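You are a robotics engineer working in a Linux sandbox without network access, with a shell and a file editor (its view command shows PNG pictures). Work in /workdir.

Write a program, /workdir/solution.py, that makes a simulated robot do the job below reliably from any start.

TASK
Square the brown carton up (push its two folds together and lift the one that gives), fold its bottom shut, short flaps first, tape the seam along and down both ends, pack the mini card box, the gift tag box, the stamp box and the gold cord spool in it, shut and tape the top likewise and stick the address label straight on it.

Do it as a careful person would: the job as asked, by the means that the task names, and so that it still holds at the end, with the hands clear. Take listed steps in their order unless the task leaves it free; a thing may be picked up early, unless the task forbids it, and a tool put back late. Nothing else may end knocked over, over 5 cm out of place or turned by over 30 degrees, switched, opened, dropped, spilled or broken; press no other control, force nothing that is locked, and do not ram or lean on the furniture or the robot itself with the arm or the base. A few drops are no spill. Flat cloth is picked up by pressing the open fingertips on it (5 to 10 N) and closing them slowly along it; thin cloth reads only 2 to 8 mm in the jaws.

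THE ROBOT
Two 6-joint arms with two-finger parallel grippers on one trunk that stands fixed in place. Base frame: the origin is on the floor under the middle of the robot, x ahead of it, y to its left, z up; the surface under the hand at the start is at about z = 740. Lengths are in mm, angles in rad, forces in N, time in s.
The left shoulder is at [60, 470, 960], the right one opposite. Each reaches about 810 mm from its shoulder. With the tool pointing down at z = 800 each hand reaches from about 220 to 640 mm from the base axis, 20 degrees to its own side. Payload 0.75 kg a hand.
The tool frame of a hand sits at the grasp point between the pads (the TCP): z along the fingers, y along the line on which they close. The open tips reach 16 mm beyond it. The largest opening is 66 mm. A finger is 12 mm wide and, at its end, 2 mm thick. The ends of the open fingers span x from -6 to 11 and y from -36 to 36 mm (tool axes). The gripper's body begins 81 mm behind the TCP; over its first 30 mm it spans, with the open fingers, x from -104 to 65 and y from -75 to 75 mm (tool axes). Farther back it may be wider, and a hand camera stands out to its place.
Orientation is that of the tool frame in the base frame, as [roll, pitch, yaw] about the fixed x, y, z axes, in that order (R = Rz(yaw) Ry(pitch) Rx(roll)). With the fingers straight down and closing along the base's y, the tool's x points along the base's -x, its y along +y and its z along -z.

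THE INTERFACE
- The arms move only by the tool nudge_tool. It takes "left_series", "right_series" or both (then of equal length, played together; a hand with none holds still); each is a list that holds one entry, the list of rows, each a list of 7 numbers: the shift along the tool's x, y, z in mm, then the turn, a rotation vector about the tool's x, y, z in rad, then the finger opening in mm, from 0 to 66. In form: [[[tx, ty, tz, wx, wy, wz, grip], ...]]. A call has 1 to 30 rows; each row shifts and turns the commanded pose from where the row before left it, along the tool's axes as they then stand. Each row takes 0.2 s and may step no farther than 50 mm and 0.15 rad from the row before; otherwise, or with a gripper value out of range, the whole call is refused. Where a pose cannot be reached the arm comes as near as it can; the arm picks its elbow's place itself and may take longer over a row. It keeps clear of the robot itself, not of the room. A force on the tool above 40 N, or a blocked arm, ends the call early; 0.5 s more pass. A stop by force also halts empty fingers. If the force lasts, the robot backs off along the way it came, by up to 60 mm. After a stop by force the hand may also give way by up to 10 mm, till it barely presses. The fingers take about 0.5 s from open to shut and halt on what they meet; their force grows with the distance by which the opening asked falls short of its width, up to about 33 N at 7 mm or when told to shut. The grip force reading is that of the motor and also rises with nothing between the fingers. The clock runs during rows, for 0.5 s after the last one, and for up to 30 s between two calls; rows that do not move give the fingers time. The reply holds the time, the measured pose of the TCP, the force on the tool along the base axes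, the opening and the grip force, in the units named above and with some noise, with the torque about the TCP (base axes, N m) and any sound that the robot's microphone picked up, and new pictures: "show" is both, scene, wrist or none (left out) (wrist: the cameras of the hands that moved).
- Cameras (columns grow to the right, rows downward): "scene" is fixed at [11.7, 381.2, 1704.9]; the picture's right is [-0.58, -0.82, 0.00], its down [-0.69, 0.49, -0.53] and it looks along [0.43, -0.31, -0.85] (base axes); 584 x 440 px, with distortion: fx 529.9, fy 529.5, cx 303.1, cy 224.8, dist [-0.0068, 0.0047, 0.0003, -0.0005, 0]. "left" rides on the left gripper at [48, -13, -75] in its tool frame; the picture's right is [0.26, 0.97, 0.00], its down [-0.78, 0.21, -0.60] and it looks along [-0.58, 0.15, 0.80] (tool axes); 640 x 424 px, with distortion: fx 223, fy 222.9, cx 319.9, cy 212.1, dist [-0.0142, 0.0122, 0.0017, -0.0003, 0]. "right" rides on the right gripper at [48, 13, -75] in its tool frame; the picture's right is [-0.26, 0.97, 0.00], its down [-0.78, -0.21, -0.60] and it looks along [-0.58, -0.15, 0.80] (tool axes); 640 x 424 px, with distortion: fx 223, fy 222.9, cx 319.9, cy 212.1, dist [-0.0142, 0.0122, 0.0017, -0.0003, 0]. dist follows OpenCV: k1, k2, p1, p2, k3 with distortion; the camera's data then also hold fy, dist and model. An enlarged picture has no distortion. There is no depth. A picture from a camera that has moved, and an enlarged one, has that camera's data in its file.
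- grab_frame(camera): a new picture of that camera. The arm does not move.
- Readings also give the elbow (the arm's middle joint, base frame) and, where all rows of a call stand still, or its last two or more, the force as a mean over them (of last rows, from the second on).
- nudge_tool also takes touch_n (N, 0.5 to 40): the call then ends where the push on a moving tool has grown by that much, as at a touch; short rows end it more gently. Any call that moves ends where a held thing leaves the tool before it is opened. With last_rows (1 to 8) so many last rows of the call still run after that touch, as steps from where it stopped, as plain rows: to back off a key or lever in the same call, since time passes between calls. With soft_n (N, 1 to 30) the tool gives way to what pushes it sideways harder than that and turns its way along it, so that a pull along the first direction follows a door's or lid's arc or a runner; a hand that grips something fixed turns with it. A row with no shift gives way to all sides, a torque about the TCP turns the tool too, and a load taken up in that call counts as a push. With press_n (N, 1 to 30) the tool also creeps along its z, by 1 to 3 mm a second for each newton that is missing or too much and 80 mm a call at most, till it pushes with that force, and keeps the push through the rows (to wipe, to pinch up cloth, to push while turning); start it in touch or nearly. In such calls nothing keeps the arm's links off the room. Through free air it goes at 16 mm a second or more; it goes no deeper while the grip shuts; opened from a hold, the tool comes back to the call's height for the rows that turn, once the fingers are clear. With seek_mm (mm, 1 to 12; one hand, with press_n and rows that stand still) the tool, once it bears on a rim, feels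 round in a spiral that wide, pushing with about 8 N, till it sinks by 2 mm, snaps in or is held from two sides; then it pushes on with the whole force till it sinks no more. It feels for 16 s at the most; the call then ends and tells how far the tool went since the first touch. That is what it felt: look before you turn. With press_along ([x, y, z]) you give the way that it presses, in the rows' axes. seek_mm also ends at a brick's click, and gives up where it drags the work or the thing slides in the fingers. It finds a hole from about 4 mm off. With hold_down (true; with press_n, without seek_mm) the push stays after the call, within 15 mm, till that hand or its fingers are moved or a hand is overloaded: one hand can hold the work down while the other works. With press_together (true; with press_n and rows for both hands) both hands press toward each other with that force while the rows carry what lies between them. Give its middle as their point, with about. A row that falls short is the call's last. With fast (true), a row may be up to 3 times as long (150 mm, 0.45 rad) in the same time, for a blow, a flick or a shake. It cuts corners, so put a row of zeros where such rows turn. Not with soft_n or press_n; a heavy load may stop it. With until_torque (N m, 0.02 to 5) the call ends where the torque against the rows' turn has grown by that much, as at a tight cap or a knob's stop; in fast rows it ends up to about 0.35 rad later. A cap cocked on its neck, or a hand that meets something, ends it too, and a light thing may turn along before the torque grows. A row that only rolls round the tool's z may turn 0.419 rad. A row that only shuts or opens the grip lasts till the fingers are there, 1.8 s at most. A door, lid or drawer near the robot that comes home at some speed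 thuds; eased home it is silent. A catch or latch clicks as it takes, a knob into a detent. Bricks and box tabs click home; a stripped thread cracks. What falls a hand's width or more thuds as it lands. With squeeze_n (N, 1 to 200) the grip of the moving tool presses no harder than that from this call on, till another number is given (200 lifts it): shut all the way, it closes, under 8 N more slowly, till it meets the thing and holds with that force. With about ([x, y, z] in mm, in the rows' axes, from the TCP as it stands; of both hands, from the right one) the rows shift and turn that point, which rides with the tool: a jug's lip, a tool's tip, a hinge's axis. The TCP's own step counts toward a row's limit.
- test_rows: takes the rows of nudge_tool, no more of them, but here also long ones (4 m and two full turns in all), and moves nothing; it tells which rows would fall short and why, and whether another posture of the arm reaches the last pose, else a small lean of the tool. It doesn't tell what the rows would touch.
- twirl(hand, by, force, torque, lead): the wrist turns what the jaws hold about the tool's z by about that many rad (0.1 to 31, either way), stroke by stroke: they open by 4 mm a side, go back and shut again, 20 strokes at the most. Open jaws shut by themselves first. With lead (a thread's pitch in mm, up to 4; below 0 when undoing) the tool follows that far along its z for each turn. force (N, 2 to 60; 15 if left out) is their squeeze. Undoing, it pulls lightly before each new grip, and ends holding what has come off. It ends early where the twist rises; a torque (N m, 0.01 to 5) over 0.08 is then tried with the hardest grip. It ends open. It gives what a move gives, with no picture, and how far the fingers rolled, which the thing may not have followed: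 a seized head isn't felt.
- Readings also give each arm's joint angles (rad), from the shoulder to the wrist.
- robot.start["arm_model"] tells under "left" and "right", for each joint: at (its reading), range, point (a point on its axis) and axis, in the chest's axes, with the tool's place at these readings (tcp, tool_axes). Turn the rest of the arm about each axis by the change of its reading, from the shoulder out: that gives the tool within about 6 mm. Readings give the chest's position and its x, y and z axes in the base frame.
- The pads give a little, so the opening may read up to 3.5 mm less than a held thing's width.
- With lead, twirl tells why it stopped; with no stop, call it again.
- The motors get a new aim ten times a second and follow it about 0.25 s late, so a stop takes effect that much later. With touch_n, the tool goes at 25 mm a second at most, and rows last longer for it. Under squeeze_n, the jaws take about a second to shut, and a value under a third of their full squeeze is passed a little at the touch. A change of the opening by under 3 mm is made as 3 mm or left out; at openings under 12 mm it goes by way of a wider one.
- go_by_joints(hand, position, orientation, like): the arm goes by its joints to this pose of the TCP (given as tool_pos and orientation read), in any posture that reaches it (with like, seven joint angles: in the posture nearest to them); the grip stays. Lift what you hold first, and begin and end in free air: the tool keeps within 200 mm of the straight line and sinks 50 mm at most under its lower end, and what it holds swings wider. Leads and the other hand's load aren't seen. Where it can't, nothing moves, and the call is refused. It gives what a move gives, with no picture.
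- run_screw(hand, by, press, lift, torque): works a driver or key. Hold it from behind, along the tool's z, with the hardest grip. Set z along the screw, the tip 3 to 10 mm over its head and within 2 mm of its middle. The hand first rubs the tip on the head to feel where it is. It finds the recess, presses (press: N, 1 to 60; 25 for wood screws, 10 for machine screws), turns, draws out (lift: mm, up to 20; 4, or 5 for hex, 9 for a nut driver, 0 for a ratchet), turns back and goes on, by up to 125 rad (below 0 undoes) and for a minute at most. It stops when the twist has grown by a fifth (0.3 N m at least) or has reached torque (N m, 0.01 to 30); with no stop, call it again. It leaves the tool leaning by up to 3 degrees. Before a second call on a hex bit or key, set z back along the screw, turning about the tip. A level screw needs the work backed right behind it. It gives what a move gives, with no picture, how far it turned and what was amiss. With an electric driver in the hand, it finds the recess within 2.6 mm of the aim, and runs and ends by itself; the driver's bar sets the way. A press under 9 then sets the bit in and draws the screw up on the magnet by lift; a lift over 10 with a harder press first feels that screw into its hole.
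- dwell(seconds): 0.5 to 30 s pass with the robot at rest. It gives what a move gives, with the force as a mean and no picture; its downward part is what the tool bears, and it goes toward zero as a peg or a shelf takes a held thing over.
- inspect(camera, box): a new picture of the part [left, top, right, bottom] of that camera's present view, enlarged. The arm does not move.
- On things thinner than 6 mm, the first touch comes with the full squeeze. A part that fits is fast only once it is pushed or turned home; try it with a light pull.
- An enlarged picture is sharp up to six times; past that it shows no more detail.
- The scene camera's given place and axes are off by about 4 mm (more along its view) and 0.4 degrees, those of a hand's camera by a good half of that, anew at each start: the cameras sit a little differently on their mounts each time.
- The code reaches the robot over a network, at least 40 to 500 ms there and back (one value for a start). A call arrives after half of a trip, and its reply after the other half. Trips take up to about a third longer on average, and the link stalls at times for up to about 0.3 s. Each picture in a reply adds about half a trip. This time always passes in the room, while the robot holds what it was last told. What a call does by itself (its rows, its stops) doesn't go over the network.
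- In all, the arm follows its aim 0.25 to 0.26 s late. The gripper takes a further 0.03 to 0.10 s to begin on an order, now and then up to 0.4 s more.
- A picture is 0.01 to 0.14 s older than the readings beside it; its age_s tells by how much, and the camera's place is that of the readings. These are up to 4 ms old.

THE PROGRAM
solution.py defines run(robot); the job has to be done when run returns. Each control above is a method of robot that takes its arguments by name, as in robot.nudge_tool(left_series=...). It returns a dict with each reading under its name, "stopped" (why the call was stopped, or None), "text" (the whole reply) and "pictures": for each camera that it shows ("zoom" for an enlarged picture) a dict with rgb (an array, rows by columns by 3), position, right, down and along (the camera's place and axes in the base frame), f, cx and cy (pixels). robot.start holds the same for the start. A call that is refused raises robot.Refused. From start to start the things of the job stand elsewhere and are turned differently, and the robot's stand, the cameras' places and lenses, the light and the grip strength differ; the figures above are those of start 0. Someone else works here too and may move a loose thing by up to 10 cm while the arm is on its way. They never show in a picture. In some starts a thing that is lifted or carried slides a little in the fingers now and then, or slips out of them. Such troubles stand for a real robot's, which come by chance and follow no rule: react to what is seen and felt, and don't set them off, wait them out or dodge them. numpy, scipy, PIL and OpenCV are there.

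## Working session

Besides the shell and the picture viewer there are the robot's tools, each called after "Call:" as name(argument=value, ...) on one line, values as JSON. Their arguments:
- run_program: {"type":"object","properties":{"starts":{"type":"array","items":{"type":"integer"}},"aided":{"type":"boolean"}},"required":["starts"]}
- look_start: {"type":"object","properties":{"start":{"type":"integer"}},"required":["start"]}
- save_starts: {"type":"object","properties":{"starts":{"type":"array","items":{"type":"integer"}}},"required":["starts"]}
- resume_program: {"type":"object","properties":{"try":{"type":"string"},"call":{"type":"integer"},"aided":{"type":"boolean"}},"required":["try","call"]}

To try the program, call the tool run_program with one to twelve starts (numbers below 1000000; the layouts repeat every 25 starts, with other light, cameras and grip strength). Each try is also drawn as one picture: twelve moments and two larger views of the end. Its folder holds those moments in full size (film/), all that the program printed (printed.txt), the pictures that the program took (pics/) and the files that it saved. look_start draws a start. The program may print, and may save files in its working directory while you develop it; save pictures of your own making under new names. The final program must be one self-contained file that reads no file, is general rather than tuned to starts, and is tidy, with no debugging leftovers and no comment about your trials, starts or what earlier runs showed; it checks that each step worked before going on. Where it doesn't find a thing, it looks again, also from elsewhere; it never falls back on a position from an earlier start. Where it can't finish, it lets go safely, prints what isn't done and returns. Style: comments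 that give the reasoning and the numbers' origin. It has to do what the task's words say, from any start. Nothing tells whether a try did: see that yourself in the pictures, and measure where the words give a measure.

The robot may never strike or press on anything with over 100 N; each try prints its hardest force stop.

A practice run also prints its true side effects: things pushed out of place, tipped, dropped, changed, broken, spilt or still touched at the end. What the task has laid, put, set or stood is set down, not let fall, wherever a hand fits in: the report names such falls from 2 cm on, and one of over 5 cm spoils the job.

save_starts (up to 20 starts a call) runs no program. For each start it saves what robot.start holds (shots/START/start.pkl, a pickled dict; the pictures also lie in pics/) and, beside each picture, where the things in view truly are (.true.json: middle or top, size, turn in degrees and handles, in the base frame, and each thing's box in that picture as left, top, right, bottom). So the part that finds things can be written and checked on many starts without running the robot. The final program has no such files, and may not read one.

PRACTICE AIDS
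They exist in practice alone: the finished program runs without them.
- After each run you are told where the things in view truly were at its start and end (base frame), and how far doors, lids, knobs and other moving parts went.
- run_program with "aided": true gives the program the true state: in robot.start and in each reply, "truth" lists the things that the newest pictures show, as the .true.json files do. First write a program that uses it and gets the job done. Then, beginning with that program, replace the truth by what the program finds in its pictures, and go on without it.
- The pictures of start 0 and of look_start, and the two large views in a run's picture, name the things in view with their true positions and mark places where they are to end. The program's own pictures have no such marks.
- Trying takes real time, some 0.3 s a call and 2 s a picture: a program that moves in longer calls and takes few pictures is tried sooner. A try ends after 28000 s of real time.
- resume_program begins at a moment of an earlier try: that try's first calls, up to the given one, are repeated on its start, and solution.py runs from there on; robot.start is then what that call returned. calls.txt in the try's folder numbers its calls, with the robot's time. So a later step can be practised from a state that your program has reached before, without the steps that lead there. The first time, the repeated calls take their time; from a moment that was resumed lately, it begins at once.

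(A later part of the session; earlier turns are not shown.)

```bash
cd /workdir && sh ls.sh 094
```

```text
#### runs/094_start102
 0 survey; 61 square_up; room [461. -46.] -76.00 35.37 -> [500. -6.] -94.00 1.31 3.02 floor [-0.78 0.04] [-4.78 -1.01] 94 stand_up; 108 flare; 138 right; 159 left; 180 crease_long; 217 seal; tape TTTTTTTTTTTTTTTTTT--- 311 roll; 325 stand_up; 339 flare; 370 mini card b; 399 gift tag bo; 426 stamp box; 455 gold cord s; 484 right; 505 left; 523 crease_long; 558 seal; [634] snap, rip tape TTTTTTTTTTTTTTTTTT--- 648 take_label; 661 lay_label; 679 press_label; label at [ 1.35 -34.93 0.52] 0.13 label at [ 1.36 -34.85 0.39] 0.10
  !The carton is packed, taped and labelled; the label is 0 degrees off the seam.

carton err median 10
#### runs/094_start103
 0 survey; 61 square_up; room [491. 79.] -97.74 0.91 -> [500. 87.] -82.00 1.08 1.83
  !Trouble: the carton has moved.
  ! seek 0.76
 75 square_up; room [492. 79.] -97.73 0.89 -> [500. 87.] -82.00 1.08 1.83
  !Trouble: the carton has moved.
  ! seek 0.75
 89 square_up; room [492. 79.] -97.78 0.89 -> [500. 79.] -82.00 1.07 1.88
  !Trouble: the carton has moved.
  ! seek 0.75
 103 square_up; room [492. 80.] -97.64 0.77 -> [500. 80.] -82.00 1.07 1.84
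  !Trouble: the carton has moved.
  ! seek 0.76
 117 square_up; room [491. 79.] -97.72 0.88 -> [500. 87.] -82.00 1.08 1.83
  !Trouble: the carton has moved.
  ! seek 0.76
 131 square_up;
  !Not done: square the carton up, fold and tape the bottom, pack the mini card box, pack the gift tag box, pack the stamp box, pack the gold cord spool,

carton err median 4
#### runs/094_start104
 0 survey; 61 square_up; room [364. 162.] -81.81 17.56 -> [485. 186.] -94.00 3.30 7.12 floor [ 0.38 -0.83] [-2.73 -2.15] 97 stand_up; 112 flare; 142 right; 163 left; 184 crease_long; 221 seal; tape TTTTTTTTTTTTTTTTTT--- 312 roll; 326 stand_up; 341 flare; 372 mini card b; 400 gift tag bo; 424 stamp box; 451 gold cord s; 476 right; 497 left; 515 crease_long; 550 seal; [629] snap, rip tape TTTTTTTTTTTTTTTTTTTTT 643 take_label; 658 lay_label; 674 press_label; label at [ 0.26 -37.79 -0.06] 0.06 label at [ 0.29 -37.94 0.19] 0.04
  !The carton is packed, taped and labelled; the label is 0 degrees off the seam.

carton err median 6
#### runs/094_start106
 0 survey; 61 square_up; room [469. 208.] -79.72 3.38 -> [485. 200.] -78.00 2.75 6.71 floor [-0.71 2.8 ] [-1.58 -2.03]
  ! seek 0
  ! seek 0
  ?carton [99] K[485 200 824] hd -77 up[0 57 0] skew 90 F0[0,0,0,0] err 517 TRUE K[278 377 874] hd -164 up[-19 5 54] skew 74 F0[1,-1,1,-1] 
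  ! seek 0
  ! seek 0
  ?carton [107] K[485 200 824] hd -77 up[0 57 0] skew 90 F0[0,0,0,0] err 517 TRUE K[278 377 874] hd -164 up[-19 5 54] skew 74 F0[1,-1,1,-1] 
  ! seek 0.26
  ! seek 0.31
  ?carton [115] K[485 200 824] hd -77 up[0 57 0] skew 90 F0[0,0,0,0] err 517 TRUE K[278 377 873] hd -164 up[-19 5 54] skew 74 F0[1,-1,1,-1] 
  ! seek 0
  ! seek 0.29
  ?carton [123] K[485 200 824] hd -77 up[0 57 0] skew 90 F0[0,0,0,0] err 517 TRUE K[278 377 873] hd -164 up[-19 5 54] skew 74 F0[?,-1,1,-1] 
  !Trouble: the cameras do not find the carton.
  ! seek 0
  ! seek 0.31
  ?carton [127] K[485 200 824] hd -77 up[0 57 0] skew 90 F0[0,0,0,0] err 517 TRUE K[278 377 873] hd -163 up[-19 5 54] skew 74 F0[?,-1,1,-1] 
  ! seek 0
  ! seek 0.26
  ?carton [135] K[485 200 824] hd -77 up[0 57 0] skew 90 F0[0,0,0,0] err 517 TRUE K[278 378 873] hd -164 up[-19 5 54] skew 74 F0[1,-1,1,-1] 
  ! seek 0
  ! seek 0
  ?carton [143] K[485 200 824] hd -77 up[0 57 0] skew 90 F0[0,0,0,0] err 517 TRUE K[278 378 873] hd -164 up[-19 5 54] skew 74 F0[1,-1,1,-1] 
  ! seek 0.26
  ! seek 0.29
  ?carton [151] K[485 200 824] hd -77 up[0 57 0] skew 90 F0[0,0,0,0] err 516 TRUE K[278 378 873] hd -163 up[-19 5 54] skew 74 F0[1,-1,1,-1] 
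  ! seek 0
  ! seek 0.28
  ?carton [159] K[485 200 824] hd -77 up[0 57 0] skew 90 F0[0,0,0,0] err 517 TRUE K[278 378 873] hd -163 up[-19 5 54] skew 74 F0[?,-1,1,-1] 
  !Trouble: the cameras do not find the carton.
  ! seek 0
  ! seek 0.29
  ?carton [163] K[485 200 824] hd -77 up[0 57 0] skew 90 F0[0,0,0,0] err 516 TRUE K[278 378 873] hd -163 up[-19 5 54] skew 74 F0[?,-1,1,-1] 
  ! seek 0
  ! seek 0.26
  ?carton [171] K[485 200 824] hd -77 up[0 57 0] skew 90 F0[0,0,0,0] err 516 TRUE K[278 378 873] hd -163 up[-19 5 54] skew 74 F0[1,-1,1,-1] 
  ! seek 0
  ! seek 0
  ?carton [179] K[485 200 824] hd -77 up[0 57 0] skew 90 F0[0,0,0,0] err 516 TRUE K[278 378 873] hd -163 up[-19 5 54] skew 74 F0[1,-1,1,-1] 
  ! seek 0.26
  ! seek 0.30
  ?carton [187] K[485 200 824] hd -77 up[0 57 0] skew 90 F0[0,0,0,0] err 516 TRUE K[278 378 873] hd -163 up[-19 5 54] skew 74 F0[1,-1,1,-1] 
  ! seek 0
  ! seek 0.30
  ?carton [195] K[485 200 824] hd -77 up[0 57 0] skew 90 F0[0,0,0,0] err 516 TRUE K[278 378 873] hd -163 up[-19 5 54] skew 74 F0[?,-1,1,-1] 
  !Trouble: the cameras do not find the carton.
  ! seek 0
  ! seek 0.29
  ?carton [199] K[485 200 824] hd -77 up[0 57 0] skew 90 F0[0,0,0,0] err 516 TRUE K[278 378 873] hd -163 up[-19 5 54] skew 74 F0[?,-1,1,-1] 
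  ! seek 0
  ! seek 0
  ?carton [207] K[485 200 824] hd -77 up[0 57 0] skew 90 F0[0,0,0,0] err 516 TRUE K[278 378 873] hd -163 up[-19 5 54] skew 74 F0[1,-1,1,-1] 
  ! seek 0
  ! seek 0
  ?carton [215] K[485 200 824] hd -77 up[0 57 0] skew 90 F0[0,0,0,0] err 516 TRUE K[278 378 873] hd -163 up[-19 5 54] skew 74 F0[1,-1,1,-1] 
  ! seek 0.25
  ! seek 0.30
  ?carton [223] K[485 200 824] hd -77 up[0 57 0] skew 90 F0[0,0,0,0] err 515 TRUE K[278 378 873] hd -163 up[-19 5 54] skew 74 F0[1,-1,1,-1] 
  ! seek 0
  ! seek 0.28
  ?carton [231] K[485 200 824] hd -77 up[0 57 0] skew 90 F0[0,0,0,0] err 515 TRUE K[278 378 873] hd -163 up[-19 5 54] skew 74 F0[?,-1,1,-1] 
  !Trouble: the cameras do not find the carton.
  ! seek 0
  ! seek 0.29
  ?carton [235] K[485 200 824] hd -77 up[0 57 0] skew 90 F0[0,0,0,0] err 516 TRUE K[278 378 873] hd -163 up[-19 5 54] skew 74 F0[?,-1,1,-1] 
  ! seek 0
  ! seek 0
  ?carton [243] K[485 200 824] hd -77 up[0 57 0] skew 90 F0[0,0,0,0] err 516 TRUE K[278 378 873] hd -163 up[-19 5 54] skew 74 F0[1,-1,1,-1] 
  ! seek 0
  ! seek 0.24
  ?carton [251] K[485 200 824] hd -77 up[0 57 0] skew 90 F0[0,0,0,0] err 516 TRUE K[278 378 873] hd -163 up[-19 5 54] skew 74 F0[1,-1,1,-1] 
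  ! seek 0.26
  ! seek 0.30
  ?carton [259] K[485 200 824] hd -77 up[0 57 0] skew 90 F0[0,0,0,0] err 515 TRUE K[278 378 873] hd -163 up[-19 5 54] skew 74 F0[1,-1,1,-1] 
  ! seek 0
  ! seek 0.30
  ?carton [267] K[485 200 824] hd -77 up[0 57 0] skew 90 F0[0,0,0,0] err 516 TRUE K[278 378 873] hd -163 up[-19 5 54] skew 74 F0[?,-1,1,-1] 
  !Trouble: the cameras do not find the carton.
  !Not done: square the carton up, fold and tape the bottom, pack the mini card box, pack the gift tag box, pack the stamp box, pack the gold cord spool,

carton err median 516
#### runs/094_start120
 0 survey; 61 square_up; room [429. 30.] -90.18 14.43 -> [500. 38.] -98.00 1.67 3.48 floor [-1.07 1.21] [-0.01 -0.84] 94 stand_up; 108 flare; 138 right; 159 left; 179 crease_long; 216 seal; tape TTTTTTTTTTTTTTTTTT--- 315 roll; 329 stand_up; 343 flare; 374 mini card b; 400 gift tag bo; 428 stamp box; 454 gold cord s; 481 right; 502 left; 520 crease_long; 555 seal; tape TTTTTTTTTTTTTTTTTTTT- 654 take_label; 668 lay_label; 685 press_label; label at [ -0.71 -35.8 -0.32] 0.70 label at [ -0.84 -35.92 -0.39] 0.63
  !The carton is packed, taped and labelled; the label is 1 degrees off the seam.

carton err median 3
#### runs/094_start124
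 0 survey; 61 square_up; room [468. 182.] -104.40 4.33 -> [500. 182.] -82.00 2.32 4.74 floor [-0.4 0.08] [-3.57 -3.73] 96 stand_up; 111 flare; 140 right; 161 left; 182 crease_long; 219 seal; $ pick take up the tape gun right 6.29  $ pick take up the tape gun right 5.97 
  ! seek 0.82
 tape TTTTTTTTTTTTTTTTTTTTT 325 roll;
  ! seek 0.76
 345 stand_up; 359 flare; 390 mini card b; 414 gift tag bo; 443 stamp box; 464 gold cord s; 491 right; 512 left; 530 crease_long; 565 seal; tape TTTTTTTTTTTTTTTTTT--- 657 take_label; 671 lay_label; 689 press_label; label at [ 0.96 -38.87 1.22] -0.76 label at [ 1.35 -38.79 0.03] -0.56
  !The carton is packed, taped and labelled; the label is 1 degrees off the seam.

carton err median 4
```

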